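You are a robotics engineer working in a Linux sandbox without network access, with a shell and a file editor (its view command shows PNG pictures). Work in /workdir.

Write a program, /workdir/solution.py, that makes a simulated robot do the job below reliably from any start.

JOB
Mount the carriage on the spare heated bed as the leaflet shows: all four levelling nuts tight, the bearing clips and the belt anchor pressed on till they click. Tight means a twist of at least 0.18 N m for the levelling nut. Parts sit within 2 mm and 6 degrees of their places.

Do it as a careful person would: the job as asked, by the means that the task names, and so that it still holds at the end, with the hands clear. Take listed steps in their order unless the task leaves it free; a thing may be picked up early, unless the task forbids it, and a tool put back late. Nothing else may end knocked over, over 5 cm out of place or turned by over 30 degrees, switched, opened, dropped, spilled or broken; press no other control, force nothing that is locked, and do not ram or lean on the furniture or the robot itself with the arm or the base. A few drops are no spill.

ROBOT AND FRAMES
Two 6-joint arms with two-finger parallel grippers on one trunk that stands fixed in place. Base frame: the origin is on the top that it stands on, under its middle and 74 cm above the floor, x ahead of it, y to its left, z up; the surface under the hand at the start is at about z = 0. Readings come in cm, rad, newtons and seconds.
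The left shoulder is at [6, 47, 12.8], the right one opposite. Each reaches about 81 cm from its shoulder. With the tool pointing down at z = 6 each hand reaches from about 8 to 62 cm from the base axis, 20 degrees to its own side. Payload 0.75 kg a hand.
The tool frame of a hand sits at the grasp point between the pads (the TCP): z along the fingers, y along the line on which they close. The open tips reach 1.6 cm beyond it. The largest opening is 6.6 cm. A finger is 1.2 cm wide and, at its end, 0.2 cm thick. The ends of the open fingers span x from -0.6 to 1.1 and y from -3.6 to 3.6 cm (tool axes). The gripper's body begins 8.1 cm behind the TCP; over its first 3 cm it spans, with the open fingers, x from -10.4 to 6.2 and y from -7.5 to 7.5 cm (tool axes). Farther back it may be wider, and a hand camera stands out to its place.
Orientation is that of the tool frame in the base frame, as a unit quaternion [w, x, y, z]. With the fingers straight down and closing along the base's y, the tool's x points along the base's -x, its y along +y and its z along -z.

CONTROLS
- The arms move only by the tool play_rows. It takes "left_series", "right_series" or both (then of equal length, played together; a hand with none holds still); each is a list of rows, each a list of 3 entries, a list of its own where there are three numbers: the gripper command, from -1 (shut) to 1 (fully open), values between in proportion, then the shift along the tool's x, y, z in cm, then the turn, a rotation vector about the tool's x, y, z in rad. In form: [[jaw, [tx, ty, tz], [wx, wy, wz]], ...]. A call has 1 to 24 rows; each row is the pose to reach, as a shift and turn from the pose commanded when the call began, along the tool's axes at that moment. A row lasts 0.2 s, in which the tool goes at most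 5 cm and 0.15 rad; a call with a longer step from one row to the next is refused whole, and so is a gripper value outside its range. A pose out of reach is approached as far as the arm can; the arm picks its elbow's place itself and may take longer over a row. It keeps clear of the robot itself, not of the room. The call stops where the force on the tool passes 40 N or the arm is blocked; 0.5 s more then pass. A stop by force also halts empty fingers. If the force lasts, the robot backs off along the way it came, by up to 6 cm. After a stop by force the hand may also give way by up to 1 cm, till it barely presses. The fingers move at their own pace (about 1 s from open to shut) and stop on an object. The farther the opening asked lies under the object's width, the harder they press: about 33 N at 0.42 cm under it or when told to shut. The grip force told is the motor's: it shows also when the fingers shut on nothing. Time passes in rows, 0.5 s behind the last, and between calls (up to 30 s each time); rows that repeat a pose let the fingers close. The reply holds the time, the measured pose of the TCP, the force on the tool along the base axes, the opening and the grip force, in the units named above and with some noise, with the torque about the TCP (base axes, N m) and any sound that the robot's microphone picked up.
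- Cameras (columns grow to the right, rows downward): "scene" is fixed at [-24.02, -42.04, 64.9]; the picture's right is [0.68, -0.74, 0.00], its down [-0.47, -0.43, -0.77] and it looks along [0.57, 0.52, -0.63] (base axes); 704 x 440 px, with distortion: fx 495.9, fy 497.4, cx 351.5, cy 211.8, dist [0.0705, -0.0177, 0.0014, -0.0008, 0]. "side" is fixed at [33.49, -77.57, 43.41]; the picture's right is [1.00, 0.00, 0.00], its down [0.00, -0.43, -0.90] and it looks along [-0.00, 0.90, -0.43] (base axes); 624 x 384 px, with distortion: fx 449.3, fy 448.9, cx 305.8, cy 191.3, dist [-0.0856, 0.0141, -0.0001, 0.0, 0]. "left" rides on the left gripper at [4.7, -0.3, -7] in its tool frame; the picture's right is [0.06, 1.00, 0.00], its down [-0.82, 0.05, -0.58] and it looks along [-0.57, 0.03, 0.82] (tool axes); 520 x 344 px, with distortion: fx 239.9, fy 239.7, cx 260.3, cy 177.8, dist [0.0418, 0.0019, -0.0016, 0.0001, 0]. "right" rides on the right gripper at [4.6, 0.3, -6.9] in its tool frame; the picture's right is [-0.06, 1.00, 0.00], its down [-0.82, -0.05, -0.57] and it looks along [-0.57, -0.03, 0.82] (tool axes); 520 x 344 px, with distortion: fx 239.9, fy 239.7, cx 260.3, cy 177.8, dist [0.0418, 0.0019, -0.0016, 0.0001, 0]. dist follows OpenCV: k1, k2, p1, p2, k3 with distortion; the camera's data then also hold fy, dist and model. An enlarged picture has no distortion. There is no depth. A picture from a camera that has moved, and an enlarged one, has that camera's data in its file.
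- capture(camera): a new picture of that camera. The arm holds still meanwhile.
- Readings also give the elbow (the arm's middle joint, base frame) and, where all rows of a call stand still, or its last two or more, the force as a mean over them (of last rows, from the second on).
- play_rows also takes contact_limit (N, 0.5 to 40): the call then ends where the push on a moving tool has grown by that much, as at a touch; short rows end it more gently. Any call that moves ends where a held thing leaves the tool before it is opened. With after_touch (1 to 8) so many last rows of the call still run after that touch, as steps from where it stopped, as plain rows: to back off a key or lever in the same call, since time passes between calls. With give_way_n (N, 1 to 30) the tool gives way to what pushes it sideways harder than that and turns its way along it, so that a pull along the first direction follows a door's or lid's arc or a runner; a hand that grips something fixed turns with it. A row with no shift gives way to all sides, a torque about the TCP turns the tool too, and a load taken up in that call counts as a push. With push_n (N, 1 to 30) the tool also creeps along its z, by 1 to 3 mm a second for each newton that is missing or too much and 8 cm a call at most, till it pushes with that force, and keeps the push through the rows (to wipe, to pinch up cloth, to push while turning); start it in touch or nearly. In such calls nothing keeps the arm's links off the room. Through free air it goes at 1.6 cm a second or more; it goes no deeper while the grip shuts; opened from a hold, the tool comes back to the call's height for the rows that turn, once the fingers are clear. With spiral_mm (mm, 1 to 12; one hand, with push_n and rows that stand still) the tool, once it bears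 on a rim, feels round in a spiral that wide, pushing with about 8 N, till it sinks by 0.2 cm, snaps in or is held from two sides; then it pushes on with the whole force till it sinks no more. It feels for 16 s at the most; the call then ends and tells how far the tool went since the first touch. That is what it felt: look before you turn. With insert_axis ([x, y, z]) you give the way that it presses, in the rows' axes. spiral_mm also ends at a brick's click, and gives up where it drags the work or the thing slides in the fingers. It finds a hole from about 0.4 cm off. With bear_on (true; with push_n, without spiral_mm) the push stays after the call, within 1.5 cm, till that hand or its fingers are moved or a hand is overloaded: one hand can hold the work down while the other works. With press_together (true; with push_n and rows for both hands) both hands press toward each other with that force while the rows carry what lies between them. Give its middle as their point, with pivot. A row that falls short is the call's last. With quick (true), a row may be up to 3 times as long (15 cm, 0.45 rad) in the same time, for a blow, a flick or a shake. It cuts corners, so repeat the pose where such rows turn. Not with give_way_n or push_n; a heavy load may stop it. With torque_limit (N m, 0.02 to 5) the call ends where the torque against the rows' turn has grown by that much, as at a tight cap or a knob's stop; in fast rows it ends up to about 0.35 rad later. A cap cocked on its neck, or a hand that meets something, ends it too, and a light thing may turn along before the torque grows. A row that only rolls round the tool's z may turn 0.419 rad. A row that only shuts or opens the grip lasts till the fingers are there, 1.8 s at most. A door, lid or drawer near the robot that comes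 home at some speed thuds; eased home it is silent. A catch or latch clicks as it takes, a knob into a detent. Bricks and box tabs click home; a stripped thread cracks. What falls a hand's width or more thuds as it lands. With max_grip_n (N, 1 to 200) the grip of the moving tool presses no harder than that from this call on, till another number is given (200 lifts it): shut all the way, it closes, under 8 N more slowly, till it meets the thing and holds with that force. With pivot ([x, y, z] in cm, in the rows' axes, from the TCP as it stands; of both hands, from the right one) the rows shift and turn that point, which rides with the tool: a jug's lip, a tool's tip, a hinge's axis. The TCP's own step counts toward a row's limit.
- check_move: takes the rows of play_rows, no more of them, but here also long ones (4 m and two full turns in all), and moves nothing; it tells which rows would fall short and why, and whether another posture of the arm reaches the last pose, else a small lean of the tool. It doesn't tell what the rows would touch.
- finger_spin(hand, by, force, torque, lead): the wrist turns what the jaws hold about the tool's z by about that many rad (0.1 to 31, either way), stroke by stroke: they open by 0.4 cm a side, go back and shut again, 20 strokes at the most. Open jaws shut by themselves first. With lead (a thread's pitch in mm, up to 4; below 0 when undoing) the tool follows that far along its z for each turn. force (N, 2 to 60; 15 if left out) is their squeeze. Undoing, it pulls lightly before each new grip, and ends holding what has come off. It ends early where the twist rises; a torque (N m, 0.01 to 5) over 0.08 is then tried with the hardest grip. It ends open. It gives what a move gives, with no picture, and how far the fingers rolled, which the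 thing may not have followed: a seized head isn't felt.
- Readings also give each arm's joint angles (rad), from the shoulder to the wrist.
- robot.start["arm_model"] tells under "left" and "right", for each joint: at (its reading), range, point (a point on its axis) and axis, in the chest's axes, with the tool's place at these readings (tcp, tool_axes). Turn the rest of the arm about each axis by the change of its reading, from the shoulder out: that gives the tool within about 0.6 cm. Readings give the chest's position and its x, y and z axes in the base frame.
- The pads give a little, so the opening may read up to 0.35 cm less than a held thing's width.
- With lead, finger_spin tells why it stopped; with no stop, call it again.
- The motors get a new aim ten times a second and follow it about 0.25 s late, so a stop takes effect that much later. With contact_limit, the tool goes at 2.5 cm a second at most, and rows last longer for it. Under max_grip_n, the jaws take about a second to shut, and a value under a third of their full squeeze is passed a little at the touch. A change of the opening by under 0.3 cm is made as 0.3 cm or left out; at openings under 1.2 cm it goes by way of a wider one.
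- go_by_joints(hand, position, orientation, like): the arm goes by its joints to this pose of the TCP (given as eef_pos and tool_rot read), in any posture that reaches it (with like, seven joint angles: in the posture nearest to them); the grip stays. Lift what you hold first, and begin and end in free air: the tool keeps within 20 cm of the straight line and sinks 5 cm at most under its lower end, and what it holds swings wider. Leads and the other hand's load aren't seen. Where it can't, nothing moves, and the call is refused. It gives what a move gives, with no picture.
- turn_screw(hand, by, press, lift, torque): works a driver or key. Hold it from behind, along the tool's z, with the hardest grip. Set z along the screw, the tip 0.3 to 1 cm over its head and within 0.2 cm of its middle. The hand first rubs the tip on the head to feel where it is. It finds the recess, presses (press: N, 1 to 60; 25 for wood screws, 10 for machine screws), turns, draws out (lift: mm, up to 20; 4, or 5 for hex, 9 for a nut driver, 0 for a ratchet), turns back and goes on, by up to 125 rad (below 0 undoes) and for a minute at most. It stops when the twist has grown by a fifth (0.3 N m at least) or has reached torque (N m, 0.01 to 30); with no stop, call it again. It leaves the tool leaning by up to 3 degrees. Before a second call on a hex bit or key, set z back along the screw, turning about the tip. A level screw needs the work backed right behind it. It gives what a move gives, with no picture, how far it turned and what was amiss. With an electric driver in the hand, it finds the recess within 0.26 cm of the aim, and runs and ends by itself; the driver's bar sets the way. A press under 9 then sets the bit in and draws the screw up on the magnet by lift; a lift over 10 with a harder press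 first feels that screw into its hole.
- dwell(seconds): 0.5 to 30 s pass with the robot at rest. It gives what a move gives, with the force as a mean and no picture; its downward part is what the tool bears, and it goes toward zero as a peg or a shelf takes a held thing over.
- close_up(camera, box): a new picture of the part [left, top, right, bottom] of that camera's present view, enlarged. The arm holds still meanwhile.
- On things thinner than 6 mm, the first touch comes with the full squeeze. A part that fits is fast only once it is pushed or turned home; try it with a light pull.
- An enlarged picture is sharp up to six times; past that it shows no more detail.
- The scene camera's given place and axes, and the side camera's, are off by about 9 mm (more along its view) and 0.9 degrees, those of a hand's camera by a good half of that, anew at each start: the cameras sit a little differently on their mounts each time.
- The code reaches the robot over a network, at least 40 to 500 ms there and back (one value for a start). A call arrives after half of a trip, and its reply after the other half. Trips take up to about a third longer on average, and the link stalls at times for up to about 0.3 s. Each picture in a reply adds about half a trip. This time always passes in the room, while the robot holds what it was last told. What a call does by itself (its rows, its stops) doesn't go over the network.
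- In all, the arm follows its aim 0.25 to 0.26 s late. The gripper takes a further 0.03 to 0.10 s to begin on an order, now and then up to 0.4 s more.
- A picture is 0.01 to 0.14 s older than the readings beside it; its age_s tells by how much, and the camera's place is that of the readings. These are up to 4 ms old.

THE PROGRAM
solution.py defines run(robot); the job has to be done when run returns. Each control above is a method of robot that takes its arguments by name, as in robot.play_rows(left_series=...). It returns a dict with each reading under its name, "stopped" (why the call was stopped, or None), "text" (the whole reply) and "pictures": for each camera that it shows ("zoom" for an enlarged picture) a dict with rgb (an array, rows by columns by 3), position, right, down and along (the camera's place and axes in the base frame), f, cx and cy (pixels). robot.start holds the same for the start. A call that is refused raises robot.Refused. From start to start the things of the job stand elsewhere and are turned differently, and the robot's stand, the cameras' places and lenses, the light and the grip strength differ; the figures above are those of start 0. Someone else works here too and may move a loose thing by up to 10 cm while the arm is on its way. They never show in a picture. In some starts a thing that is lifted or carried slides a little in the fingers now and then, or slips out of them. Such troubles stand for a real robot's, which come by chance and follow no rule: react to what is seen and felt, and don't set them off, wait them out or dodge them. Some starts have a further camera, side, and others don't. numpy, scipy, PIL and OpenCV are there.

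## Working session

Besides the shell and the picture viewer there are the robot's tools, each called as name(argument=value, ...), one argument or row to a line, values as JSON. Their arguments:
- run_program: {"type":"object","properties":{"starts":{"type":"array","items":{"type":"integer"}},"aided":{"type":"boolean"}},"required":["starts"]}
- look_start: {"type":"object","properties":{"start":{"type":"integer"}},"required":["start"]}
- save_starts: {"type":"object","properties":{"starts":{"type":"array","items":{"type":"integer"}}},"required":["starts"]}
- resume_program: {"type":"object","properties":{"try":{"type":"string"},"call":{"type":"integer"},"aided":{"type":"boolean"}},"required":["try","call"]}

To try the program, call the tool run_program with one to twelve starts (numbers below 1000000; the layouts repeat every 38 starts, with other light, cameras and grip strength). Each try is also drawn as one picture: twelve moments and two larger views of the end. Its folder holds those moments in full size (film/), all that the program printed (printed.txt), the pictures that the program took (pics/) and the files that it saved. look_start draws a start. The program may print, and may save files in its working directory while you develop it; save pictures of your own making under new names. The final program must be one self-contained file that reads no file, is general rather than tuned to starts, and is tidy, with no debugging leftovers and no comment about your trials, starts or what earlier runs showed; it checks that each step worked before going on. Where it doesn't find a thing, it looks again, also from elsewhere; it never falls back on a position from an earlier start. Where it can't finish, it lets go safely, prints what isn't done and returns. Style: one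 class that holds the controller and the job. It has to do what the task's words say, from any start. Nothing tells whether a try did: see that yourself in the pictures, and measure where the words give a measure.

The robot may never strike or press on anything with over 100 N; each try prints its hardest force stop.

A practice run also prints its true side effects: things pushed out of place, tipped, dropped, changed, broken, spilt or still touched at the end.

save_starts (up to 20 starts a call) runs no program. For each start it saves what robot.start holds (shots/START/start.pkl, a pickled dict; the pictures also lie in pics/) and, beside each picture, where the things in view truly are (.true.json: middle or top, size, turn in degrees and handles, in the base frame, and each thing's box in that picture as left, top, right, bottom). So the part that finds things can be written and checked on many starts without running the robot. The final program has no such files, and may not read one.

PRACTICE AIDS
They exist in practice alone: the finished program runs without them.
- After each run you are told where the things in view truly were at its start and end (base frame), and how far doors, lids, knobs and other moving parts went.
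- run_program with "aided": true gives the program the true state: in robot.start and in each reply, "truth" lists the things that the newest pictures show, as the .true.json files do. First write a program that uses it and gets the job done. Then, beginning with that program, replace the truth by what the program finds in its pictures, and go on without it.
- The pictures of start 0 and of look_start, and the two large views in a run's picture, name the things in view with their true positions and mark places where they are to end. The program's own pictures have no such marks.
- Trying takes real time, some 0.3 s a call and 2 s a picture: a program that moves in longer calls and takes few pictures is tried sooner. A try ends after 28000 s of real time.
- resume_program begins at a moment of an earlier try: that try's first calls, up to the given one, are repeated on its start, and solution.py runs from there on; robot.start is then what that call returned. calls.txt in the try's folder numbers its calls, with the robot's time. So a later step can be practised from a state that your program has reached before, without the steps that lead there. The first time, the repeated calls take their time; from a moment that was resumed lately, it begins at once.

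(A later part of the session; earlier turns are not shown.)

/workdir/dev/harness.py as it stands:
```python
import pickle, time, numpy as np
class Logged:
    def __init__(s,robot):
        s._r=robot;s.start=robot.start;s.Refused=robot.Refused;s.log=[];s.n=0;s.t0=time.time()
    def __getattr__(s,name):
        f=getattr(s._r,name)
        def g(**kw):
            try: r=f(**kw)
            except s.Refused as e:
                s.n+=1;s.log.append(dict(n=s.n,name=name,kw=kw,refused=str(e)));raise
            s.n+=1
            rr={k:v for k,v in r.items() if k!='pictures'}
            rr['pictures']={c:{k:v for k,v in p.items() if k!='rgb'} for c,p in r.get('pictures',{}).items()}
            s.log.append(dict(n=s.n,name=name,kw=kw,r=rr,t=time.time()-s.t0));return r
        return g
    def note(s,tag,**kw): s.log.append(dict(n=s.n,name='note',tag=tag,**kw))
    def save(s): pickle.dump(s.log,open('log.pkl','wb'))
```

```bash
cd /workdir; cat src/c_vision.py
```

```text
# --------------------------------------------------------------------------------- vision

FINGER_EDGE = np.array([(1.8, 2.08, -3), (0.85, 0.12, 1.6), (0.85, 0, 1.6), (-0.16, 0, 1.6), (-1.8, 0.45, -3)])
FINGER_HULLS = [np.r_[FINGER_EDGE, [(-3, 0.8, -6.5), (2.4, 3.3, -6), (-2, 4, -6)]],
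                np.array(list(product((-2, 2.3), (0.7, 5), (-3.3, -6))))]
GRID = np.arange(-90.0, 91)


def make_view(picture, wood):
    axes = np.array([picture["right"], picture["down"], picture["along"]], float).T
    image = picture["rgb"].astype(np.float32)
    lens = picture.get("dist")
    return Record(image=image, wood=wood, free=np.ones(image.shape[:2], np.uint8),
                  focal=np.array([picture["f"], picture.get("fy", picture["f"])]),
                  centre=np.array([picture["cx"], picture["cy"]]),
                  lens=np.zeros(5) if lens is None else np.array(lens, float),
                  pose=pose(Rotation.from_matrix(axes).as_matrix(), picture["position"]))


def project(view, frame, points):
    """Pixels of points that are given in a frame."""
    seen = apply(inv(view.pose) @ frame, points)
    x, y = np.moveaxis(np.clip(seen[..., :2] / np.maximum(seen[..., 2:], 1e-3), -4, 4), -1, 0)
    k1, k2, p1, p2, k3 = view.lens
    r = np.minimum(x * x + y * y, 2)
    gain = 1 + r * (k1 + r * (k2 + r * k3))
    bent = [x * gain + 2 * p1 * x * y + p2 * (r + 2 * x * x), y * gain + p1 * (r + 2 * y * y) + 2 * p2 * x * y]
    return np.stack(bent, -1) * view.focal + view.centre


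def to_level(view, pixels, height):
    """Where the rays through some pixels come down to a height; far away if they never do."""
    flat = (np.array(pixels, float) - view.centre) / view.focal
    flat = cv2.undistortPoints(flat.reshape(-1, 1, 2), np.eye(3), view.lens)[:, 0]
    rays, eye = np.c_[flat, np.ones(len(flat))] @ view.pose[:3, :3].T, view.pose[:3, 3]
    return eye + rays * ((height - eye[2]) / np.minimum(rays[:, 2:], -1e-3))


def shows(view, pixels):
    """Which pixels lie inside the picture and are not behind the hand."""
    rows, columns = view.free.shape
    u, v = np.moveaxis(np.round(pixels).astype(int), -1, 0)
    inside = (u > 2) & (u < columns - 3) & (v > 2) & (v < rows - 3)
    return inside & (view.free[np.clip(v, 0, rows - 1), np.clip(u, 0, columns - 1)] > 0)


def sample(image, pixels):
    pixels = pixels.astype(np.float32)
    return cv2.remap(image, pixels[..., 0], pixels[..., 1], cv2.INTER_LINEAR, borderMode=cv2.BORDER_REPLICATE)


def silhouette(view, frame, hulls, margin=0):
    mask = np.zeros_like(view.free)
    for points in hulls:
        hull = cv2.convexHull(np.round(project(view, frame, points) * 16).astype(np.int32))
        cv2.fillConvexPoly(mask, hull, 1, shift=4)
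    return cv2.dilate(mask, np.ones((2 * margin + 1,) * 2))


def log_chroma(colours):
    logs = np.log(colours + 6)
    return np.stack([logs[..., 0] - logs[..., 1], logs[..., 2] - logs[..., 1]], -1)


def wood_chroma(picture):
    chroma = log_chroma(picture["rgb"].astype(np.float32)).reshape(-1, 2)
    middle = np.array([0.28, -0.37])
    for radius in (0.2, 0.12, 0.12):
        near = length(chroma - middle) < radius
        middle = np.median(chroma[near], 0) if near.mean() > 0.02 else middle
    return middle


def hue_distances(view, colours):
    """How far colours lie from each material of CHROMA."""
    chroma = (log_chroma(colours) - view.wood).astype(np.float32)[..., None, :]
    start, end = np.array(list(CHROMA.values()), np.float32).transpose(1, 0, 2)
    along = np.clip(((chroma - start) * (end - start)).sum(-1) / length(end - start) ** 2, 0, 1)
    return length(chroma - start - along[..., None] * (end - start))


def hue_mask(view, name):
    """The pixels that have a material's colour."""
    if not hasattr(view, "hues"):
        distances = hue_distances(view, cv2.GaussianBlur(view.image, (0, 0), 0.8))
        view.hues = np.where(distances.min(2) < 0.3, distances.argmin(2), -1)
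    return (view.hues == HUES.index(name)).astype(np.uint8) & view.free


def paper_mask(view):
    """The pixels of wide white things."""
    wood, green = hue_mask(view, "wood") > 0, view.image[..., 1]
    white = hue_mask(view, "bearing") & (green > (1.25 * np.median(green[wood]) if wood.any() else 150))
    size = 2 * int(0.6 * view.focal[0] / view.pose[2, 3]) + 1
    white = cv2.morphologyEx(white, cv2.MORPH_CLOSE, np.ones((3, 3)))
    return cv2.dilate(cv2.morphologyEx(white, cv2.MORPH_OPEN, np.ones((size, size))), np.ones((5, 5)))


def outline(view, frame, body, spacing=5):
    """Marks, some pixels apart, on those edges of a shape that show as a clean step in colour."""
    eye = apply(inv(frame), view.pose[:3, 3])
    solid, first, second = body.owners.T
    front = body.normals @ eye > body.offsets
    crease = np.abs(body.normals[solid, first, 2] - body.normals[solid, second, 2]) > 0.7
    edges = np.flatnonzero((front[solid, first] != front[solid, second]) | (front[solid, first] & crease))
    starts, ways = body.starts[edges], body.ends[edges] - body.starts[edges]
    counts = np.ceil(length(ways) / length(starts + ways / 2 - eye) * view.focal[0] / spacing).astype(int)
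    shares = np.concatenate([(np.arange(n) + 0.5) / n for n in counts])
    starts, ways, solid = (np.repeat(values, counts, 0) for values in (starts, ways, solid[edges]))
    marks = Record(points=starts + shares[:, None] * ways, along=unit(ways), solid=solid)
    marks = subset(marks, shows(view, project(view, frame, marks.points)))
    if not len(marks.points):
        return marks
    marks.out = unit(np.cross(marks.along, marks.points - eye))
    marks.out *= np.where(((marks.points - body.middles[marks.solid]) * marks.out).sum(1) < 0, -1, 1)[:, None]
    step = 2 / view.focal[0] * length(marks.points - eye)[:, None] * marks.out
    hits, shades = zip(*[cast(body, eye, marks.points + k * step) for k in (-1, -0.1, 0.1, 1)])
    material = body.materials[np.array(hits)]
    colour = np.array(list(COLOURS.values()))[material] * np.array(shades)[..., None]
    marks.inner, marks.outer, marks.contrast = material[1], material[2], unit(colour[1] - colour[2])
    mirror = (marks.inner == MATERIALS.index("bearing")) & (marks.outer != MATERIALS.index("hole"))
    return subset(marks, (hits[1] == marks.solid) & ~mirror & (length(colour[1] - colour[2]) > 45)
                  & (length(colour[0] - colour[1]) < 30) & (length(colour[2] - colour[3]) < 30))


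def find_edges(view, frame, marks, reach):
    """Looks across each mark of an outline, up to reach pixels far, for the step that it predicts."""
    pixels = project(view, frame, marks.points)
    tangent = unit(project(view, frame, marks.points + 0.01 * marks.along) - pixels)
    normal = tangent[:, ::-1] * (1, -1)
    normal *= np.sign(((project(view, frame, marks.points + 0.01 * marks.out) - pixels) * normal).sum(1))[:, None]
    steps = np.arange(-reach - 2.5, reach + 2.51, 0.5)
    grid = pixels[:, None] + steps[:, None] * normal[:, None]
    profile = sum(sample(view.image, grid + k * tangent[:, None]) for k in (-1, 0, 1)) / 3
    change = (profile[:, 2:-6] + profile[:, 3:-5] - profile[:, 5:-3] - profile[:, 6:-2]) / 3
    strength = (change * marks.contrast[:, None]).sum(2)
    weight = np.tile(np.exp(-0.5 * (steps[4:-4] / reach) ** 2), (len(pixels), 1))
    for name in ("spacer", "nut", "clip", "anchor"):
        rim = (marks.inner == MATERIALS.index(name)) & (marks.inner != marks.outer)
        if rim.any():
            distances = hue_distances(view, profile[rim])
            lead = np.delete(distances, HUES.index(name), -1).min(-1) - distances[..., HUES.index(name)]
            member = np.clip(0.5 + lead / 0.3, 0, 1)
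            strength[rim] = length(change[rim])
            weight[rim] *= np.clip(2 * (member[:, :-8] - member[:, 8:]), 0, 1)
    before, peak, after = strength[:, :-2], strength[:, 1:-1], strength[:, 2:]
    merit = np.where((peak >= before) & (peak > after), peak * weight[:, 1:-1], 0)
    best = np.arange(len(pixels)), merit.argmax(1)
    bend = np.minimum(before[best] - 2 * peak[best] + after[best], -1e-6)
    found = pixels + (steps[5:-5][best[1]] + 0.25 * (before[best] - after[best]) / bend)[:, None] * normal
    visible = shows(view, pixels)
    edges = Record(points=marks.points, pixels=found, normal=normal, inner=marks.inner)
    return subset(edges, visible & shows(view, found) & (merit[best] > 3)), visible.sum()


def edge_errors(view, frame, edges):
    return ((project(view, frame, edges.points) - edges.pixels) * edges.normal).sum(1)


def track(view, marks_from, prior, spread, reaches=(6, 3, 2), start=None):
    """Fits a pose to a picture by its outline. The spread tells how sure the prior is, in its own axes."""
    frame, stiffness = prior if start is None else start, np.diag(1 / np.array(spread, float) ** 2)
    for reach in reaches:
        marks = marks_from(frame)
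        edges, visible = find_edges(view, frame, marks, reach) if len(marks.points) else (marks, 0)
        if len(edges.points) < 6:
            return Record(pose=prior, score=0, count=0)
        slopes = jacobian(lambda step: edge_errors(view, frame @ twist(step), edges), np.zeros(6))
        errors, step = edge_errors(view, frame, edges), np.zeros(6)
        for rounds in range(1, 7):
            scale = max(reach / 2 / rounds, 0.6)
            weights = 1 / (1 + ((errors + slopes @ step) / scale) ** 2) ** 2
            information = slopes.T @ (weights[:, None] * slopes)
            pull = slopes.T @ (weights * errors) + stiffness @ untwist(inv(prior) @ frame)
            step = -np.linalg.solve(information + stiffness, pull)
        frame = frame @ twist(step)
    count = (np.abs(edge_errors(view, frame, edges)) < max(1, view.focal[0] / 500)).sum()
    return Record(pose=frame, score=count / visible, count=count, information=information, edges=edges)


def track_shape(view, body, prior, spread, reaches=(6, 3, 2), start=None):
    return track(view, lambda frame: outline(view, frame, body), prior, spread, reaches, start)


def find_rings(view, frame, radius, angles):
    """Searches round a pose for the two dark rings of a lying bearing. Gives its pose and how well they show."""
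    pixel = length(frame[:3, 3] - view.pose[:3, 3]) / view.focal[0]
    grey = np.log(cv2.GaussianBlur(view.image.mean(2), (0, 0), 0.035 / pixel) + 10)
    steps = np.arange(-radius, radius, 0.06)
    offsets = np.array(list(product(steps, steps, [0])))
    middles = project(view, frame, offsets + (0, 0, 1.3)) - project(view, frame, np.array([0, 0, 1.3]))
    best = frame, 0
    for angle in angles:
        eye = apply(inv(frame @ turn(Z, angle)), view.pose[:3, 3])
        arc = np.arctan2(eye[0], eye[2] - 0.75) + np.linspace(-1, 1, 6)
        lines = [[(0.75 * np.sin(a), y + aside, 0.75 + 0.75 * np.cos(a)) for a in arc for y in (-RING, RING)]
                 for aside in (0, -0.15, 0.15)]
        ring, left, right = (sample(grey, middles[:, None] + line) for line in project(view, frame @ turn(Z, angle), lines))
        darker = np.clip(np.minimum(left, right) - ring, -0.1, 0.7).reshape(len(offsets), -1, 2).mean(1).min(1)
        if darker.max() > best[1]:
            best = frame @ shift(*offsets[darker.argmax()]) @ turn(Z, angle), darker.max()
    return best


def finger_marks(opening, eye):
    """The outline of the dark fingertips, as the hand's camera sees it."""
    points, along, away = [], [], []
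    for side, (first, last, count, out) in product((-1, 1), ((0, 1, 14, 1), (2, 3, 6, -1), (4, 3, 14, -1))):
        start, end = (FINGER_EDGE[[first, last]] + (0, opening / 2, 0)) * (1, side, 1)
        points += list(np.linspace(start, end, count + 2)[1:-1])
        along += [unit(end - start)] * count
        away += [(max(out, 0), side * out, max(out, 0))] * count
    points, along = np.array(points), np.array(along)
    out = unit(np.cross(along, points - eye))
    black = np.full(len(points), MATERIALS.index("black"))
    return Record(points=points, along=along, out=out * np.sign((out * away).sum(1))[:, None], inner=black,
                  outer=0 * black, contrast=np.tile(-unit(np.array([1, 0.6, 0.4])), (len(points), 1)))


def bed_rim(view):
    """Pixels on the border of the biggest red patch, save where the picture or a finger cuts it off."""
    mask = cv2.morphologyEx(hue_mask(view, "bed"), cv2.MORPH_OPEN, np.ones((3, 3)))
    count, labels, stats, _ = cv2.connectedComponentsWithStats(mask)
    if count < 2 or stats[1:, cv2.CC_STAT_AREA].max() < 500:
        return None
    patch = (labels == 1 + stats[1:, cv2.CC_STAT_AREA].argmax()).astype(np.uint8)
    cv2.fillConvexPoly(patch, cv2.convexHull(cv2.findNonZero(patch)), 1)
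    rim = cv2.findContours(patch, cv2.RETR_EXTERNAL, cv2.CHAIN_APPROX_NONE)[0][0][::2, 0]
    true = cv2.erode(view.free, np.ones((9, 9)), borderValue=0) & cv2.dilate(mask, np.ones((5, 5)))
    rim = rim[true[rim[:, 1], rim[:, 0]] > 0]
    return rim if len(rim) > 40 else None


def rough_bed(view, guess=None):
    """The bed's pose from the border of its red face, or None if that doesn't fit."""
    rim = bed_rim(view)
    if rim is None:
        return None
    points, eye = to_level(view, rim, BED_HEIGHT), view.pose[:3, 3]
    if guess is None:
        middle, sides, angle = cv2.minAreaRect(points[:, :2].astype(np.float32))
        guess = shift(*middle, BED_HEIGHT) @ turn(Z, (angle + 90 * (sides[0] < sides[1])) * DEG)

    def placed(error):
        return view.pose @ twist(error) @ inv(view.pose) @ guess

    def misses(error):
        ends = apply(inv(placed(error)), np.r_[[eye], points])
        hits = ends[0] + (ends[1:] - ends[0]) * ends[0, 2] / (ends[0, 2] - ends[1:, 2:])
        return np.r_[(np.abs(hits[:, :2]) - (11, 8.5)).max(1), error[:3] * 0.3, error[3:] * 3]

    error = np.zeros(6)
    for loss, scale in (("soft_l1", 0.5), ("cauchy", 0.2)):
        error = least_squares(misses, error, loss=loss, f_scale=scale).x
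    return placed(error) if np.mean(np.abs(misses(error)[:-6]) < 0.5) > 0.6 else None


def patches(view, kind):
    """The borders of the whole patches of a part's colour."""
    mask = hue_mask(view, kind) & ~paper_mask(view) if kind == "bearing" else hue_mask(view, kind)
    mask = cv2.morphologyEx(mask, cv2.MORPH_OPEN, np.ones((3, 3)))
    if kind == "bearing":
        mask = cv2.morphologyEx(mask, cv2.MORPH_CLOSE, np.ones((5, 5)))
    clear = cv2.erode(view.free, np.ones((3, 3)), borderValue=0)
    for border in cv2.findContours(mask, cv2.RETR_LIST, cv2.CHAIN_APPROX_NONE)[0]:
        if cv2.contourArea(border, True) < -20 and clear[border[:, 0, 1], border[:, 0, 0]].mean() > 0.93:
            yield border[:, 0]


def overlap(view, border, rest, frame):
    """Slides a part over its floor to cover a patch. Gives the pose and the share that they have in common."""
    scale, middle = 48 / np.ptp(border, axis=0).max(), border.mean(0)

    def paint(polygons):
        canvas = np.zeros((96, 96), np.uint8)
        for polygon in polygons:
            cv2.fillPoly(canvas, [np.round(((polygon - middle) * scale + 48) * 16).astype(np.int32)], 1, shift=4)
        return canvas

    def centre(canvas):
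        moments = cv2.moments(canvas, True)
        return (np.array([moments["m10"], moments["m01"]]) / max(moments["m00"], 1) - 48) / scale + middle

    patch = cv2.dilate(paint([border]), np.ones((int(scale / 2) * 2 + 1,) * 2))
    for _ in range(2):
        covered = paint([cv2.convexHull(project(view, frame, hull).astype(np.float32))[:, 0] for hull in rest.hulls])
        ends = to_level(view, [centre(patch), centre(covered)], frame[2, 3] + rest.size[2] / 2)
        frame = shift(*ends[0] - ends[1]) @ frame
    return frame, (patch & covered).sum() / (patch | covered).sum()


def guesses(view, border, kind, floor):
    """The ways in which a part could lie so as to make a patch, the likeliest first."""
    middle = to_level(view, [border.mean(0)], floor + 0.8)[0]
    depth = apply(inv(view.pose), middle)[2]
    area = (cv2.contourArea(border) + len(border) / 2) * depth ** 3 / view.focal[0] ** 2 / length(middle - view.pose[:3, 3])
    if not (5 < area < 14 if kind == "nut" else 1.3 < area < 9):
        return []
    found = []
    for rest in RESTS[kind]:
        angles = [0] if rest.round else np.arange(0, 360 if rest is RESTS["clip"][2] else 180, 12) * DEG
        fits = [overlap(view, border, rest, shift(*middle[:2], floor) @ turn(Z, angle)) for angle in angles]
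        frame, share = max(fits, key=lambda fit: fit[1])
        found.append(Record(kind=kind, rest=rest, pose=frame, share=share))
    return sorted(found, key=lambda guess: -guess.share)


def stands_alone(view, border):
    """Whether a patch is surrounded by bare table or paper."""
    ring = (border - border.mean(0)) * 1.3 + 4 * unit(border - border.mean(0)) + border.mean(0)
    u, v = np.round(ring[shows(view, ring)]).astype(int).T
    return (hue_mask(view, "wood") | paper_mask(view))[v, u].sum() > 0.55 * len(u)


def far_edge(views, nearest):
    """For each y of GRID, the x at which a leaflet stands on the table, at nearest or beyond."""
    cells = np.stack(np.broadcast_arrays(GRID[:, None], GRID, 0), -1)
    votes = np.zeros(cells.shape[:2])
    for view in views:
        pixels, green = project(view, np.eye(4), cells), view.image[..., 1]
        pale = hue_mask(view, "bearing") & (green > 0.7 * np.median(green[view.free > 0]))
        votes += shows(view, pixels) * sample(pale - 2.0 * hue_mask(view, "wood"), pixels)
    blocked = cv2.morphologyEx((votes > 0).astype(np.uint8), cv2.MORPH_CLOSE, np.ones((3, 5)))
    blocked = cv2.morphologyEx(blocked, cv2.MORPH_OPEN, np.ones((1, 9)))
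    blocked[GRID < nearest], blocked[-1] = 0, 1
    return cv2.erode(GRID[blocked.argmax(0)][None] - 0.5, np.ones((1, 5)))[0]
```

```bash
cd /workdir; cat src/d_control.py src/e_find.py
```

```text
# ------------------------------------------------------------------- controller and the job

# How far an arm may be from its drawing: joint zeros, camera seat, and the height and lean of its foot.
ARM_SPREAD = np.r_[0.02, 0.01, 0.01, 0.05, 0.05, 0.08, [1.0] * 3, [0.008] * 3, 0.1, 0.1, 0.1, 0.003, 0.003]
TRAVEL_HEIGHT = 13
JAW_GAP = 1.3
LEANS = (0, 10, -10, 20, -20, 30, -30, 38, -38)
ANY_TURN, HALF_TURN = np.arange(0, 360, 15) * DEG, (0, np.pi)
# For each part: the grip that fits it (its spins and leans, the fingertips' height on the part, and where along
# the pads it sits), the turns that leave it the same, and the share of its outline that a good fit explains.
KINDS = {
    "spacer": Record(spins=(), leans=LEANS[:5], height=0.6, pad=0.3, turns=ANY_TURN, score=0.6),
    "nut": Record(spins=(), leans=(0,), height=0.25, pad=0, turns=ANY_TURN, score=0.35),
    "bearing": Record(spins=(0, 180), leans=LEANS[:3], height=0.45, pad=0.3, turns=HALF_TURN, score=0.55),
    "clip": Record(spins=(90, 270), leans=(0,), height=0.8, pad=0.3, turns=HALF_TURN, score=0.6),
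    "anchor": Record(spins=(0, 90, 180, 270), leans=(0,), height=0.9, pad=0.3, turns=HALF_TURN, score=0.6),
}


class Assembler:
    """Drives the two arms and does the job."""

    def __init__(self, robot):
        self.robot = robot
        self.state = robot.start
        self.pictures = robot.start["pictures"]
        self.wood = {name: wood_chroma(picture) for name, picture in self.pictures.items()}
        self.arms = {hand: Record(errors=np.zeros(len(ARM_SPREAD)), command=None, opening=FULL_OPENING,
                                  held=None, fingers=None, sightings=[]) for hand in SIDE}
        self.bed = None
        self.far_edge = np.full(len(GRID), 50.0)
        self.parts = []
        self.mounted = []
        self.carriage = None

    # ---- readings and calibrated kinematics

    def call(self, control, **arguments):
        reply = getattr(self.robot, control)(**arguments)
        if "left_joint angles" in reply:
            self.state = reply
        return reply

    def joints(self, hand):
        return np.array(self.state[hand + "_joint angles"])[[0, 1, 3, 4, 5, 6]]

    def width(self, hand):
        return self.state[hand + "_gripper_width"]

    @staticmethod
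    def foot(hand, errors):
        return shift(6, 47 * SIDE[hand]) @ twist(np.r_[errors[12:], 0]) @ shift(-6, -47 * SIDE[hand])

    def tool(self, hand, joints=None, errors=None):
        """The true pose of the tool at some joint readings."""
        joints = self.joints(hand) if joints is None else joints
        errors = self.arms[hand].errors if errors is None else errors
        return self.foot(hand, errors) @ forward(hand, joints + errors[:6])

    def mount(self, hand, errors=None):
        errors = self.arms[hand].errors if errors is None else errors
        return CAMERA_MOUNT[hand] @ twist(errors[6:12])

    def solve(self, hand, tool):
        """The joint readings at which the tool truly has a pose, or None if it is out of reach."""
        errors = self.arms[hand].errors
        joints = inverse(hand, inv(self.foot(hand, errors)) @ tool)
        if joints is None:
            return None
        joints = joints - errors[:6]
        inside = (joints > JOINT_RANGE[0]).all() and (joints < JOINT_RANGE[1]).all()
        return joints if inside and clear_of_wall(hand, joints) else None

    # ---- motion

    def resync(self, hand):
        """Makes the arm's command known again after a call that has changed it by itself."""
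        arm, joints = self.arms[hand], self.joints(hand)
        arm.command = joints - np.mean(slack(hand, joints, 0), 0)
        target = forward(hand, arm.command)
        self.call("go_by_joints", hand=hand, position=target[:3, 3].tolist(),
                  orientation=np.roll(Rotation.from_matrix(target[:3, :3]).as_quat(), 1).tolist())

    def send(self, hand, commands, **limits):
        """Plays joint commands as rows. Returns the last reply; a stop ends the series."""
        arm, dense = self.arms[hand], []
        for before, after in zip([arm.command] + commands, commands):
            step = untwist(inv(forward(hand, before)) @ forward(hand, after))
            count = int(max(length(step[:3]) / 4.5, length(step[3:]) / 0.14)) + 1
            dense += list(np.linspace(before, after, count + 1)[1:])
        jaw = float(np.clip(2 * arm.opening / FULL_OPENING - 1, -1, 1))
        for batch in np.array_split(np.array(dense), (len(dense) + 19) // 20):
            steps = untwist(inv(forward(hand, arm.command)) @ forward(hand, batch))
            rows = [[jaw, step[:3].tolist(), step[3:].tolist()] for step in steps]
            reply = self.call("play_rows", **{hand + "_series": rows}, **limits)
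            arm.command = batch[-1]
            if reply["stopped"]:
                self.resync(hand)
                break
        return reply

    def follow(self, hand, path, **limits):
        """Drives the joints through a path of readings, leading each by its friction."""
        arm, here = self.arms[hand], self.joints(hand)
        payload = 0.22 if arm.held and arm.held.kind == "carriage" else 0
        moving = np.abs(np.array(path) - here).max(0) > 4e-4
        lag, commands, previous = here - arm.command, [], here
        for joints in path:
            rising, falling = slack(hand, joints, payload)
            if np.abs(joints - here).max() < 0.1:
                rising, falling = np.minimum(rising, lag), np.maximum(falling, lag)
            step = (joints - previous) * moving
            lag = np.where(step > 0, rising, np.where(step < 0, falling, lag))
            commands += [] if commands else [here - lag]
            commands.append(joints - lag)
            previous = joints
        return self.send(hand, commands, **limits)

    @staticmethod
    def eased(rows):
        """Shares of a way that takes about so many rows, beginning and ending gently."""
        time = np.linspace(0, 1, int(1.3 * rows) + 3)[1:]
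        return time - 0.7 * np.sin(2 * np.pi * time) / (2 * np.pi)

    def line(self, hand, target, speed=12, **limits):
        """Moves the tool straight to a true pose."""
        start = self.tool(hand)
        step = untwist(inv(start) @ target)
        rows = max(length(step[:3]) / (0.2 * speed), length(step[3:]) / 0.1)
        path = [self.solve(hand, start @ twist(share * step)) for share in self.eased(rows)]
        path = [joints for joints in path if joints is not None]
        return self.follow(hand, path, **limits) if path else self.state

    def swing(self, hand, goal):
        """Moves by the joints to a set of readings."""
        here = self.joints(hand)
        rows = np.abs((goal - here) / (0.07, 0.07, 0.09, 0.11, 0.11, 0.11)).max()
        return self.follow(hand, [here + share * (goal - here) for share in self.eased(rows)])

    def clearance(self, tool, opening, blocks=()):
        """Least room between the hand and the table, the trunk, the leaflets and some blocks."""
        points = hand_points(opening)
        margin = np.clip(-0.12 * points[:, 2], 0, 1)
        points = apply(tool, points)
        x, y, z = points.T
        trunk = np.hypot(x + 0.35 * np.maximum(z - 11, 0), y) - np.interp(z, (4, 7, 11, 13, 40), (5.1, 4.3, 3.5, 2.3, 7))
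        gaps = [z + 0.3, trunk, np.maximum((np.interp(y, GRID, self.far_edge) - x) * 0.9 + z * 0.43, z - 30)]
        for frame, half, top in blocks:
            local = apply(inv(frame), points)
            gaps.append(np.maximum(length(np.maximum(np.abs(local[:, :2]) - half, 0)), local[:, 2] - top))
        return (np.min(gaps, 0) - margin).min()

    def travel(self, hand, target):
        """Goes to a pose by way of a height at which the hand passes over everything."""
        arm, goal = self.arms[hand], self.solve(hand, target)
        ends = [self.tool(hand), target]
        for height in range(TRAVEL_HEIGHT, 34, 4):
            ways = [self.raised(hand, end, height) for end in ends]
            tools = self.tool(hand, np.linspace(*ways, 15))
            if min(min(self.clearance(tool, arm.opening), tool[2, 3] - 9) for tool in tools[1:-1]) > 0.5:
                break
        if ends[0][2, 3] < height - 0.5:
            self.line(hand, self.tool(hand, ways[0]), speed=18)
        self.swing(hand, ways[1])
        if length(ways[1] - goal) > 1e-3:
            self.line(hand, target, speed=18)

    def raised(self, hand, tool, height):
        """Joint readings for a pose lifted to a height, drawn toward the shoulder as far as need be."""
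        inward = unit(shoulder(hand)[:2] - tool[:2, 3])
        for distance in np.arange(0, 30, 0.5):
            joints = self.solve(hand, shift(*distance * inward, max(0, height - tool[2, 3])) @ tool)
            if joints is not None:
                return joints
        return self.joints(hand)

    def park(self, hand):
        self.travel(hand, shift(34, 47 * SIDE[hand], 20) @ DOWN)

    # ---- pictures

    def look(self, hand, at=None, zoom=3):
        """A picture from a hand, with the camera's calibrated pose; enlarged round a point if one is given."""
        camera = self.tool(hand) @ self.mount(hand)
        if at is None:
            picture = self.call("capture", camera=hand)["pictures"][hand]
        else:
            whole = make_view(self.pictures[hand], self.wood[hand])
            whole.pose, size = camera, np.array(whole.free.shape[::-1])
            corner = np.clip(project(whole, np.eye(4), at) - size / zoom / 2, 0, size - size / zoom)
            area = np.r_[corner, corner + size / zoom].astype(int).tolist()
            picture = self.call("close_up", camera=hand, box=area)["pictures"]["zoom"]
        view = make_view(picture, self.wood[hand])
        view.pose, view.tool, view.joints = camera, self.tool(hand), self.joints(hand)
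        hulls = [(hull + (0, self.width(hand) / 2, 0)) * (1, side, 1) for hull in FINGER_HULLS for side in (-1, 1)]
        view.free = 1 - silhouette(view, view.tool, hulls, 3)
        return view

    def viewpoint(self, hand, point, distance, spin=0.0, lean=0.0, way=0.0):
        """A clear tool pose that points at a place from a distance, leaning out as little as it must."""
        swing = np.arctan2(*(point - shoulder(hand))[1::-1])
        for out, extra in product(np.arange(0, 56, 5) * DEG, (0, 0.5, -0.5, 1.2, -1.2)):
            tool = (shift(*point) @ turn(Z, swing) @ turn(Y, -out) @ turn(Z, way) @ turn(Y, -lean)
                    @ turn(Z, spin + extra - way) @ DOWN @ shift(z=-distance))
            if self.solve(hand, tool) is not None and self.clearance(tool, FULL_OPENING) > 1:
                return tool
        return None

    # ---- calibration

    def see_fingers(self, hand):
        """Measures where the camera sits on the hand from the outline of the open fingers."""
        view = self.look(hand)
        view.free[:] = 1
        fit = track(view, lambda frame: finger_marks(self.width(hand), (inv(frame) @ view.pose)[:3, 3]), view.tool, [1] * 3 + [0.008] * 3,
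                    (28, 20, 12, 6, 3, 2))
        if fit.score > 0.7:
            arm = self.arms[hand]
            arm.fingers = Record(seen=inv(view.pose) @ fit.pose, weights=self.whitening(fit.information, 0.005))
            arm.errors[6:12] = untwist(inv(arm.fingers.seen @ CAMERA_MOUNT[hand]))

    @staticmethod
    def whitening(information, floor, noise=0):
        """Weights that turn the error of a fitted pose into numbers of about one."""
        spread = inv(information / 2 + 1e-6 * np.eye(6)) + np.diag([floor] * 3 + [floor / 30] * 3) ** 2 + noise
        return np.linalg.cholesky(inv(spread)).T

    def see_bed(self, hand):
        """Adds a measurement of the bed from where the hand is to its calibration."""
        view = self.look(hand)
        rough = rough_bed(view, self.bed)
        fit = None if rough is None else track_shape(view, shape(SOLIDS["bed"]), rough, [1] * 3 + [0.1] * 3, (5, 3, 2, 2))
        if fit and fit.score > 0.7 and fit.count > 120:
            seen = inv(view.pose) @ fit.pose
            wobble = 7e-4 * jacobian(lambda joints: untwist(inv(self.tool(hand, joints) @ self.mount(hand) @ seen) @ fit.pose), view.joints)
            self.arms[hand].sightings.append((view.joints, seen, self.whitening(fit.information, 0.01, wobble @ wobble.T)))

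    def adjust(self):
        """Fits both arms' errors and the bed's place to all that the cameras have measured."""
        def unpack(scaled):
            bed = shift(*scaled[:2] * 3) @ self.bed @ turn(Z, scaled[2] * 0.1)
            return bed, dict(zip(SIDE, scaled[3:].reshape(2, -1) * ARM_SPREAD))

        def misses(scaled):
            bed, errors = unpack(scaled)
            out = [scaled]
            for hand, arm in self.arms.items():
                mount = self.mount(hand, errors[hand])
                if arm.fingers:
                    out.append(arm.fingers.weights @ untwist(inv(mount @ arm.fingers.seen)))
                if arm.sightings:
                    joints, seen, weights = map(np.array, zip(*arm.sightings))
                    apart = untwist(inv(self.tool(hand, joints, errors[hand]) @ mount @ seen) @ bed)
                    out.append(np.einsum("nij,nj->ni", weights, apart).ravel())
            return np.concatenate(out)

        start = np.concatenate([np.zeros(3)] + [arm.errors / ARM_SPREAD for arm in self.arms.values()])
        start = least_squares(misses, start, max_nfev=6).x
        self.bed, errors = unpack(least_squares(misses, start, loss="soft_l1", f_scale=2, max_nfev=30).x)
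        for hand, arm in self.arms.items():
            arm.errors = errors[hand]

    def find_bed(self):
        """Finds the bed roughly: with a fixed camera, else by looking over the table with the hands."""
        for name in self.wood.keys() - SIDE.keys():
            self.bed = rough_bed(make_view(self.call("capture", camera=name)["pictures"][name], self.wood[name]))
            if self.bed is not None:
                break
        for hand, x, y in product(SIDE, (30, 40, 20), (10, 0, 20)):
            if self.bed is None:
                self.travel(hand, self.viewpoint(hand, np.array([x, y, 0]), 28))
                self.bed = rough_bed(self.look(hand))
                self.park(hand)
        if self.bed is None:
            raise RuntimeError("the bed was not found")
        self.bed = shift(*self.bed[:2, 3], BED_HEIGHT) @ turn(Z, heading(self.bed) % np.pi)
        self.far_edge[:] = self.bed[0, 3] + 18

    def calibrate(self, hand):
        arm = self.arms[hand]
        for k, spin in enumerate([0, 0.9, 1.7, 2.5, -2.5, -1.7, -0.9, 0.2, 1.3, 2.1, -2.1, -1.3, -0.4, 0.5]):
            if len(arm.sightings) >= 8 and arm.fingers:
                return
            distance = (13, 19)[k % 2]
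            tool = self.viewpoint(hand, self.bed[:3, 3], distance, spin)
            aim = self.bed[:3, 3] + (0 if tool is None else 4 * tool[:3, 0] * (1, 1, 0))
            tool = self.viewpoint(hand, aim, distance, spin, 0.2, 2.4 * k)
            if tool is None:
                continue
            self.travel(hand, tool)
            if not arm.fingers:
                self.see_fingers(hand)
            self.see_bed(hand)
            if len(arm.sightings) == 2:
                self.adjust()
        if len(arm.sightings) < 5:
            raise RuntimeError(f"the {hand} arm could not be calibrated on the bed")

    # ---- finding the parts

    def notice(self, view):
        """Brings the list of loose parts up to date with a picture."""
        seen = []
        for kind in RESTS:
            for border in patches(view, kind):
                found = guesses(view, border, kind, 0) if stands_alone(view, border) else []
                if found and found[0].share > 0.5 and self.on_table(found[0].pose[:3, 3]):
                    part = next(guess for guess in found if guess.rest is RESTS[kind][0])
                    part.range = length(part.pose[:3, 3] - view.pose[:3, 3])
                    seen.append(part)
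        for part in seen:
            same = [old for old in self.parts if old.kind == part.kind and length(old.pose[:2, 3] - part.pose[:2, 3]) < 1.5]
            if not same:
                self.parts.append(part)
            elif part.range < same[0].range:
                vars(same[0]).update(vars(part))
        return seen

    def on_table(self, place):
        on_bed = (np.abs(apply(inv(self.bed), place)[:2]) < (12.5, 10)).all()
        return not on_bed and place[0] < np.interp(place[1], GRID, self.far_edge) + 1 and length(place[:2] - self.bed[:2, 3]) < 58

    def survey(self, hand):
        """Looks over a hand's half of the table."""
        views = []
        if hand == "right":
            y = self.bed[1, 3] - 27
            stops = [(x, y, 0) for x in (4, 15, 26, 37, 48)]
        else:
            y = self.bed[1, 3] + 12
            stops = [(x, y, 0) for x in (50, 39, 28)] + [(25, y, 2.4), (14, y - 8, 2.4)]
        for x, y, spin in stops:
            point = np.array([x, y, 0])
            tool = self.viewpoint(hand, point, 23, spin - np.arctan2(*(point - shoulder(hand))[1::-1]))
            if tool is not None:
                self.travel(hand, tool)
                views.append(self.look(hand))
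        return views
```

```bash
cd /workdir; cat src/f_handle.py dev/trailer.py dev/exp/e2.py dev/off.py dev/ed.py
```

```text
    # ---- choosing grips

    def blocks(self, besides=None):
        """What stands on the table, as frames with their half sides and heights."""
        out = [(self.bed, (12.4, 9.9), 0.3)] + [(self.bed @ shift(x, y), (0.8, 0.8), STUD_HEIGHT) for x, y in STUDS]
        out += [(part.pose, part.rest.size[:2] / 2, part.rest.size[2]) for part in self.parts if part is not besides]
        out += [(self.bed @ part.pose, part.rest.size[:2] / 2, part.rest.size[2]) for part in self.mounted]
        if self.carriage is not None and besides is not self.carriage:
            out.append((self.carriage.pose, (11.1, 8.6), 0.9))
        return out

    @staticmethod
    def grips(part, fitting):
        """Ways to hold a part, the best first, each with the tool's pose in the part's frame."""
        kind, size = KINDS[part.kind], part.rest.size
        spins = np.arange(0, 360, 15) if part.rest.round else kind.spins if fitting else (0, 90, 180, 270)
        for lean, spin in product(kind.leans if fitting else LEANS, spins):
            across = spin % 180 == 90
            grip = (shift(z=kind.height + 0.5 * abs(np.sin(lean * DEG))) @ turn(Z, spin * DEG) @ turn(Y, lean * DEG)
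                    @ DOWN @ shift(-kind.pad, 0, -TIP[2]))
            yield Record(tool=grip, width=size[0 if across else 1], cost=abs(lean) / 10 + (spin not in kind.spins) * (not part.rest.round))

    def reaches(self, hand, tool, opening, blocks=()):
        """Whether a hand can come down to a pose with room to spare."""
        above = shift(z=4) @ tool
        return (self.solve(hand, tool) is not None and self.solve(hand, above) is not None
                and self.clearance(tool, opening, blocks) > 0.2 and self.clearance(above, opening) > 0.2)

    def effort(self, hand, tool):
        """Prefers a wrist near the middle of its range and an arm that isn't stretched."""
        joints = self.solve(hand, tool)
        return 0.2 * abs(joints[5]) + 0.5 * abs(joints[3]) + 4 * max(0, 0.7 - joints[2])

    def best_grip(self, hand, part, fitting):
        near = [block for block in self.blocks(part) if length(block[0][:2, 3] - part.pose[:2, 3]) < 12 + max(block[1])]
        best = None
        for grip in self.grips(part, fitting):
            tool, opening = part.pose @ grip.tool, grip.width + JAW_GAP
            if (best is None or grip.cost < best.cost) and self.reaches(hand, tool, opening, near):
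                grip.cost += self.effort(hand, tool) + 2 * max(0, 0.7 - self.clearance(tool, opening, near))
                best = grip if best is None or grip.cost < best.cost else best
        return best

    def best_turn(self, hand, kind, offset, place, lift, blocks=()):
        """Of the equal ways to set a held part at a place, the one that is easiest for the hand, or None."""
        ways = [place @ turn(Z, angle) for angle in KINDS[kind].turns]
        ways = [way for way in ways if self.reaches(hand, way @ shift(z=max(0, lift - 3)) @ inv(offset), 4, blocks)]
        return min(ways, key=lambda way: self.effort(hand, way @ inv(offset)), default=None)

    # ---- picking up

    def set_jaws(self, hand, opening, **limits):
        arm = self.arms[hand]
        arm.opening = opening
        return self.send(hand, [arm.command] * 2, **limits)

    def settle(self, hand, target, tolerance=0.12):
        """Brings the tool to a pose, making up for what friction has left over."""
        for _ in range(4):
            miss = untwist(inv(self.tool(hand)) @ target)
            if length(miss[:3]) < tolerance and length(miss[3:]) < 0.015:
                break
            self.line(hand, target, speed=6)

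    def refit(self, view, part):
        """Fits a loose part closely in a picture. Tells whether it is there."""
        starts = [part.pose]
        if part.kind == "bearing":
            start, strength = find_rings(view, part.pose, 1.2, np.arange(0, 180, 5) * DEG)
            starts = [start] * int(strength > 0.15)
        else:
            for border in patches(view, part.kind):
                starts += [guess.pose for guess in guesses(view, border, part.kind, part.pose[2, 3])
                           if guess.rest is part.rest and length(guess.pose[:2, 3] - part.pose[:2, 3]) < 2]
        fits = [track_shape(view, part.rest.body, start, (0.5, 0.5, 0.07, 0.004, 0.004, 0.3), (10, 6, 3, 2)) for start in starts]
        best = max(fits, key=lambda fit: fit.count, default=None)
        if best is None or best.score < KINDS[part.kind].score or best.count < 20:
            return False
        part.pose = shift(*best.pose[:3, 3]) @ turn(Z, heading(best.pose))
        if part.rest.round:
            part.pose = shift(*best.pose[:3, 3])
        elif (inv(part.pose) @ starts[0])[0, 0] < 0 and part.kind != "bearing":
            part.pose = part.pose @ turn(Z, np.pi)
        return True

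    def pick(self, hand, part, fitting):
        """Takes a loose part. Tells whether the hand holds it."""
        arm, grip = self.arms[hand], self.best_grip(hand, part, fitting)
        arm.opening = min(FULL_OPENING, grip.width + JAW_GAP)
        self.travel(hand, shift(z=4) @ part.pose @ grip.tool)
        if not self.refit(self.look(hand, part.pose[:3, 3], 2.5), part):
            return False
        grip = self.best_grip(hand, part, fitting)
        if grip is None:
            return False
        above = shift(z=part.rest.size[2] - KINDS[part.kind].height + 0.5)
        if length(untwist(inv(self.tool(hand)) @ part.pose @ grip.tool)[3:]) > 0.5:
            self.swing(hand, self.solve(hand, shift(z=4) @ part.pose @ grip.tool))
        tool = part.pose @ grip.tool
        self.line(hand, above @ tool)
        self.settle(hand, above @ tool, 0.2)
        before = part.pose
        if not self.refit(self.look(hand, part.pose[:3, 3], 2.5), part):
            return False
        tool = shift(*part.pose[:3, 3] - before[:3, 3]) @ tool
        self.settle(hand, above @ tool, 0.2)
        self.line(hand, tool, speed=5)
        self.settle(hand, tool)
        offset = inv(self.tool(hand)) @ part.pose
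        self.set_jaws(hand, 0)
        self.parts.remove(part)
        arm.held = Record(kind=part.kind, rest=part.rest, width=self.width(hand), offset=shift(y=-offset[1, 3]) @ offset)
        self.line(hand, shift(z=3) @ self.tool(hand), speed=6)
        return True

    # ---- guiding a part home

    def see_held(self, hand, view):
        """Measures how the held part sits in the fingers, and hides it in the picture."""
        held = self.arms[hand].held
        prior = view.tool @ held.offset
        fit = track_shape(view, held.rest.body, prior, (0.15, 0.15, 0.1, 0.02, 0.02, 0.05), (14, 8, 4, 2))
        if fit.score > KINDS[held.kind].score:
            held.offset = inv(view.tool) @ fit.pose
        view.free = view.free & ~silhouette(view, view.tool @ held.offset, held.rest.hulls, 4)
        return fit

    def work_shape(self):
        """The bed with all that is on it so far, in the bed's frame."""
        backdrop = [solid for part in self.mounted for solid in moved(part.pose, part.rest.solids) if solid[2] == part.kind]
        return shape(SOLIDS["bed"], backdrop)

    def gauge(self, hand, work, zoom=2):
        """Sees the held part and the work in one picture. Gives the work's pose as this hand sees it."""
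        held = self.arms[hand].held
        view = self.look(hand, (self.tool(hand) @ held.offset)[:3, 3], zoom)
        self.see_held(hand, view)
        fit = track_shape(view, self.work_shape(), work, (0.1, 0.1, 0.05, 0.003, 0.003, 0.004), (8, 4, 2))
        return fit.pose if fit.score > 0.5 else work

    def nudge(self, hand, point, way, spin):
        """Shifts a point of the tool sideways and turns it about the upright, by the wrist joints alone."""
        here, start = self.joints(hand), self.tool(hand)

        def effect(wrist):
            tool = self.tool(hand, np.r_[here[:3], wrist])
            return np.r_[apply(tool, point)[:2], heading(tool @ inv(start))]

        goal = here + np.r_[0, 0, 0, np.linalg.solve(jacobian(effect, here[3:]), np.r_[way[:2], spin])]
        self.follow(hand, [(here + goal) / 2, goal])

    def align(self, hand, work, seat, height, tolerance):
        """Brings the held part to a height over its seat, and in line with it."""
        held = self.arms[hand].held
        for _ in range(8):
            work = self.gauge(hand, work)
            now, goal = self.tool(hand) @ held.offset, work @ seat @ shift(z=height)
            if held.rest.round:
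                goal = goal @ turn(Z, heading(inv(goal) @ now))
            miss, spin = goal[:3, 3] - now[:3, 3], heading(inv(now) @ goal)
            self.say('align', height, miss, spin / DEG, tilt(inv(now) @ goal) / DEG, untwist(inv(self.bed) @ work)[:3], untwist(inv(DOWN) @ held.offset) * [1, 1, 1, 57, 57, 57])
            if length(miss[:2]) > 0.3 or abs(miss[2]) > 0.2 or tilt(inv(now) @ goal) > 2 * DEG:
                self.line(hand, goal @ inv(held.offset), speed=6)
            elif length(miss[:2]) > tolerance or abs(spin) > tolerance / 3:
                self.nudge(hand, held.offset[:3, 3], miss, spin)
            else:
                break
        return work


import sys; sys.path.insert(0,'/workdir/dev')
import harness, copy, traceback
np.set_printoptions(precision=2,suppress=True,linewidth=200)
RESUME=None
class Dev(Assembler):
    def say(self,*a):
        with open('dev.txt','a') as f: print('[%d %.0fs]'%(self.robot.n,self.state['clock']),*a,file=f)
    def look(self,hand,*a,**k):
        v=super().look(hand,*a,**k);v.n=self.robot.n
        self.robot.note('look',hand=hand,pose=v.pose,tool=v.tool,joints=v.joints,width=self.width(hand),wood=v.wood,bed=self.bed);return v
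    def follow(self,hand,path,**k):
        q0=self.joints(hand);c0=self.arms[hand].command.copy();r=super().follow(hand,path,**k);h=self.arms[hand].held
        self.robot.note('follow',hand=hand,q0=q0,c0=c0,path=np.array(path),q=self.joints(hand),c=self.arms[hand].command.copy(),held=h and h.kind)
        if r.get('stopped'): self.say('STOPPED',r['stopped'])
        return r
    def snapshot(self,name):
        pickle_state={k:v for k,v in vars(self).items() if k not in('robot','state')}
        harness.pickle.dump((self.robot.n,pickle_state),open('snap_%s.pkl'%name,'wb'))
    def restore(self,path):
        n,st=harness.pickle.load(open(path,'rb'));vars(self).update(st)
        for p in self.parts+self.mounted+[a.held for a in self.arms.values()]+[self.carriage]:
            if p is not None and p.kind in RESTS: p.rest=min(RESTS[p.kind],key=lambda r:np.abs(r.frame[:3,:3]-p.rest.frame[:3,:3]).sum())
        self.robot.n=n
_ts=track_shape
def track_shape(view,body,*a,**k):
    f=_ts(view,body,*a,**k)
    JOB.robot.note('fit',view=getattr(view,'n',None),pose=f.pose,score=f.score,count=f.count,edges=getattr(f,'edges',None));return f
def run(robot):
    global JOB
    robot=harness.Logged(robot)
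    if RESUME: JOB=job=Dev.__new__(Dev);job.robot=robot;job.state=robot.start;job.restore(RESUME)
    else: JOB=job=Dev(robot)
    try: experiment(job)
    except Exception: traceback.print_exc(file=sys.stdout)
    finally:
        robot.save();print('press',job.state.get('hardest press of base, trunk or arm so far'),'stops',job.state.get('stops so far'))
def setup(j):
    for h in SIDE: j.resync(h);j.park(h)
    j.find_bed();V=[]
    for h in SIDE:
        j.calibrate(h);j.adjust();V+=j.survey(h);j.park(h)
    j.far_edge=far_edge(V,j.bed[0,3]+13)
    for v in V: j.notice(v)
    j.say(j.bed[:3,3],j.far_edge[20:160:5]);j.say([(p.kind,*p.pose[:2,3].round(1).tolist(),round(float(p.share),2)) for p in j.parts])
    j.snapshot('cal')
def experiment(j):
    setup(j)
    for h in SIDE:
        for p in sorted(j.parts,key=lambda p:p.pose[0,3]):
            if (p.pose[1,3]>5)!=(h=='left') or p.kind in('nut','spacer') and p.pose[0,3]>25: continue
            t=j.viewpoint(h,p.pose[:3,3],9)
            if t is None: j.say('none',p.kind,p.pose[:3,3]);continue
            j.travel(h,t);j.look(h);j.look(h,p.pose[:3,3]+[0,0,1],3)
            if p.kind in('anchor','clip','bearing'):
                t=j.viewpoint(h,p.pose[:3,3],6,1.4,.2,1.4)
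                if t is not None: j.travel(h,t);j.look(h,p.pose[:3,3]+[0,0,1],3)
        j.park(h)
    print(j.state.get('hardest press of base, trunk or arm so far'),open('dev.txt').read())
import sys,os,glob,pickle,json; os.chdir('/workdir'); sys.path.insert(0,'/workdir/dev')
from job import *
from sheet import sheet
np.set_printoptions(precision=2,suppress=True,linewidth=200)
def rundir(n,s=None): return glob.glob('/workdir/runs/%03d_start%s*'%(n,'' if s is None else s))[0] if s is None else '/workdir/runs/%03d_start%d'%(n,s)
def loadlog(n,s=None):
    d=rundir(n,s);L=pickle.load(open(d+'/log.pkl','rb'));F=sorted([f for f in glob.glob(d+'/pics/*.png') if not os.path.basename(f).startswith('000')],key=lambda f:int(os.path.basename(f).split('_')[0]))
    E=[e for e in L if e.get('r',{}).get('pictures')]
    for e,f in zip(E[::-1],F[::-1]): e['file']=f
    return L
def picture(d,e):
    (c,p),=e['r']['pictures'].items();p=dict(p);p['rgb']=cv2.imread(e['file'])[...,::-1];return p
def views(n,s=None,only=None):
    d=rundir(n,s);L=loadlog(n,s);out=[]
    for a,b in zip(L,L[1:]):
        if b.get('tag')=='look' and (only is None or b['n'] in only):
            v=make_view(picture(d,a),b['wood']);v.pose,v.tool,v.joints,v.n,v.hand,v.bed,v.width=b['pose'],b['tool'],b['joints'],b['n'],b['hand'],b['bed'],b['width']
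            hulls=[(hull+(0,b['width']/2,0))*(1,side,1) for hull in FINGER_HULLS for side in(-1,1)]
            v.free=1-silhouette(v,v.tool,hulls,3);out.append(v)
    return out
def show(v,k=1,mask=True):
    im=cv2.resize(v.image[...,::-1],None,fx=k,fy=k,interpolation=cv2.INTER_CUBIC).clip(0,255);im=(255*(im/255.)**.8).astype(np.uint8)
    if mask: cv2.drawContours(im,cv2.findContours(cv2.resize(v.free,None,fx=k,fy=k,interpolation=0),1,1)[0],-1,(255,255,0),1)
    return im
def dots(im,v,fit,k):
    if fit.count:
        r=edge_errors(v,fit.pose,fit.edges)
        for p,e in zip(project(v,fit.pose,fit.edges.points),r): cv2.circle(im,tuple(np.round(((p+.5)*k-.5)*16).astype(int)),16,(0,255,0) if abs(e)<max(1,v.focal[0]/500) else (255,0,255),-1,cv2.LINE_AA,4)
def hueim(v):
    hue_mask(v,'wood');c=np.array([(90,130,170),(120,0,255),(0,0,130),(0,255,255),(0,130,255),(255,0,0),(230,230,230),(0,0,0)],np.uint8)
    return c[v.hues]*v.free[...,None]
def truth(s):
    d={}
    for c in('scene','side','left','right'):
        for t in json.load(open(f'/workdir/shots/{s%38}/pics/000_{c}.true.json'))['things']: d[t['name'],tuple(t['centre'])]=t
    return list(d.values())
def sub(f,*pairs):
    f='/workdir/src/'+f if '/' not in f else f
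    s=open(f).read()
    for a,b in zip(pairs[::2],pairs[1::2]):
        assert a in s,(f,a[:70]);s=s.replace(a,b)
    open(f,'w').write(s)
def between(f,a,b,new):
    f='/workdir/src/'+f if '/' not in f else f
    s=open(f).read();i=s.index(a);j=len(s) if b is None else s.index(b,i+1)
    open(f,'w').write(s[:i]+new+s[j:])
```

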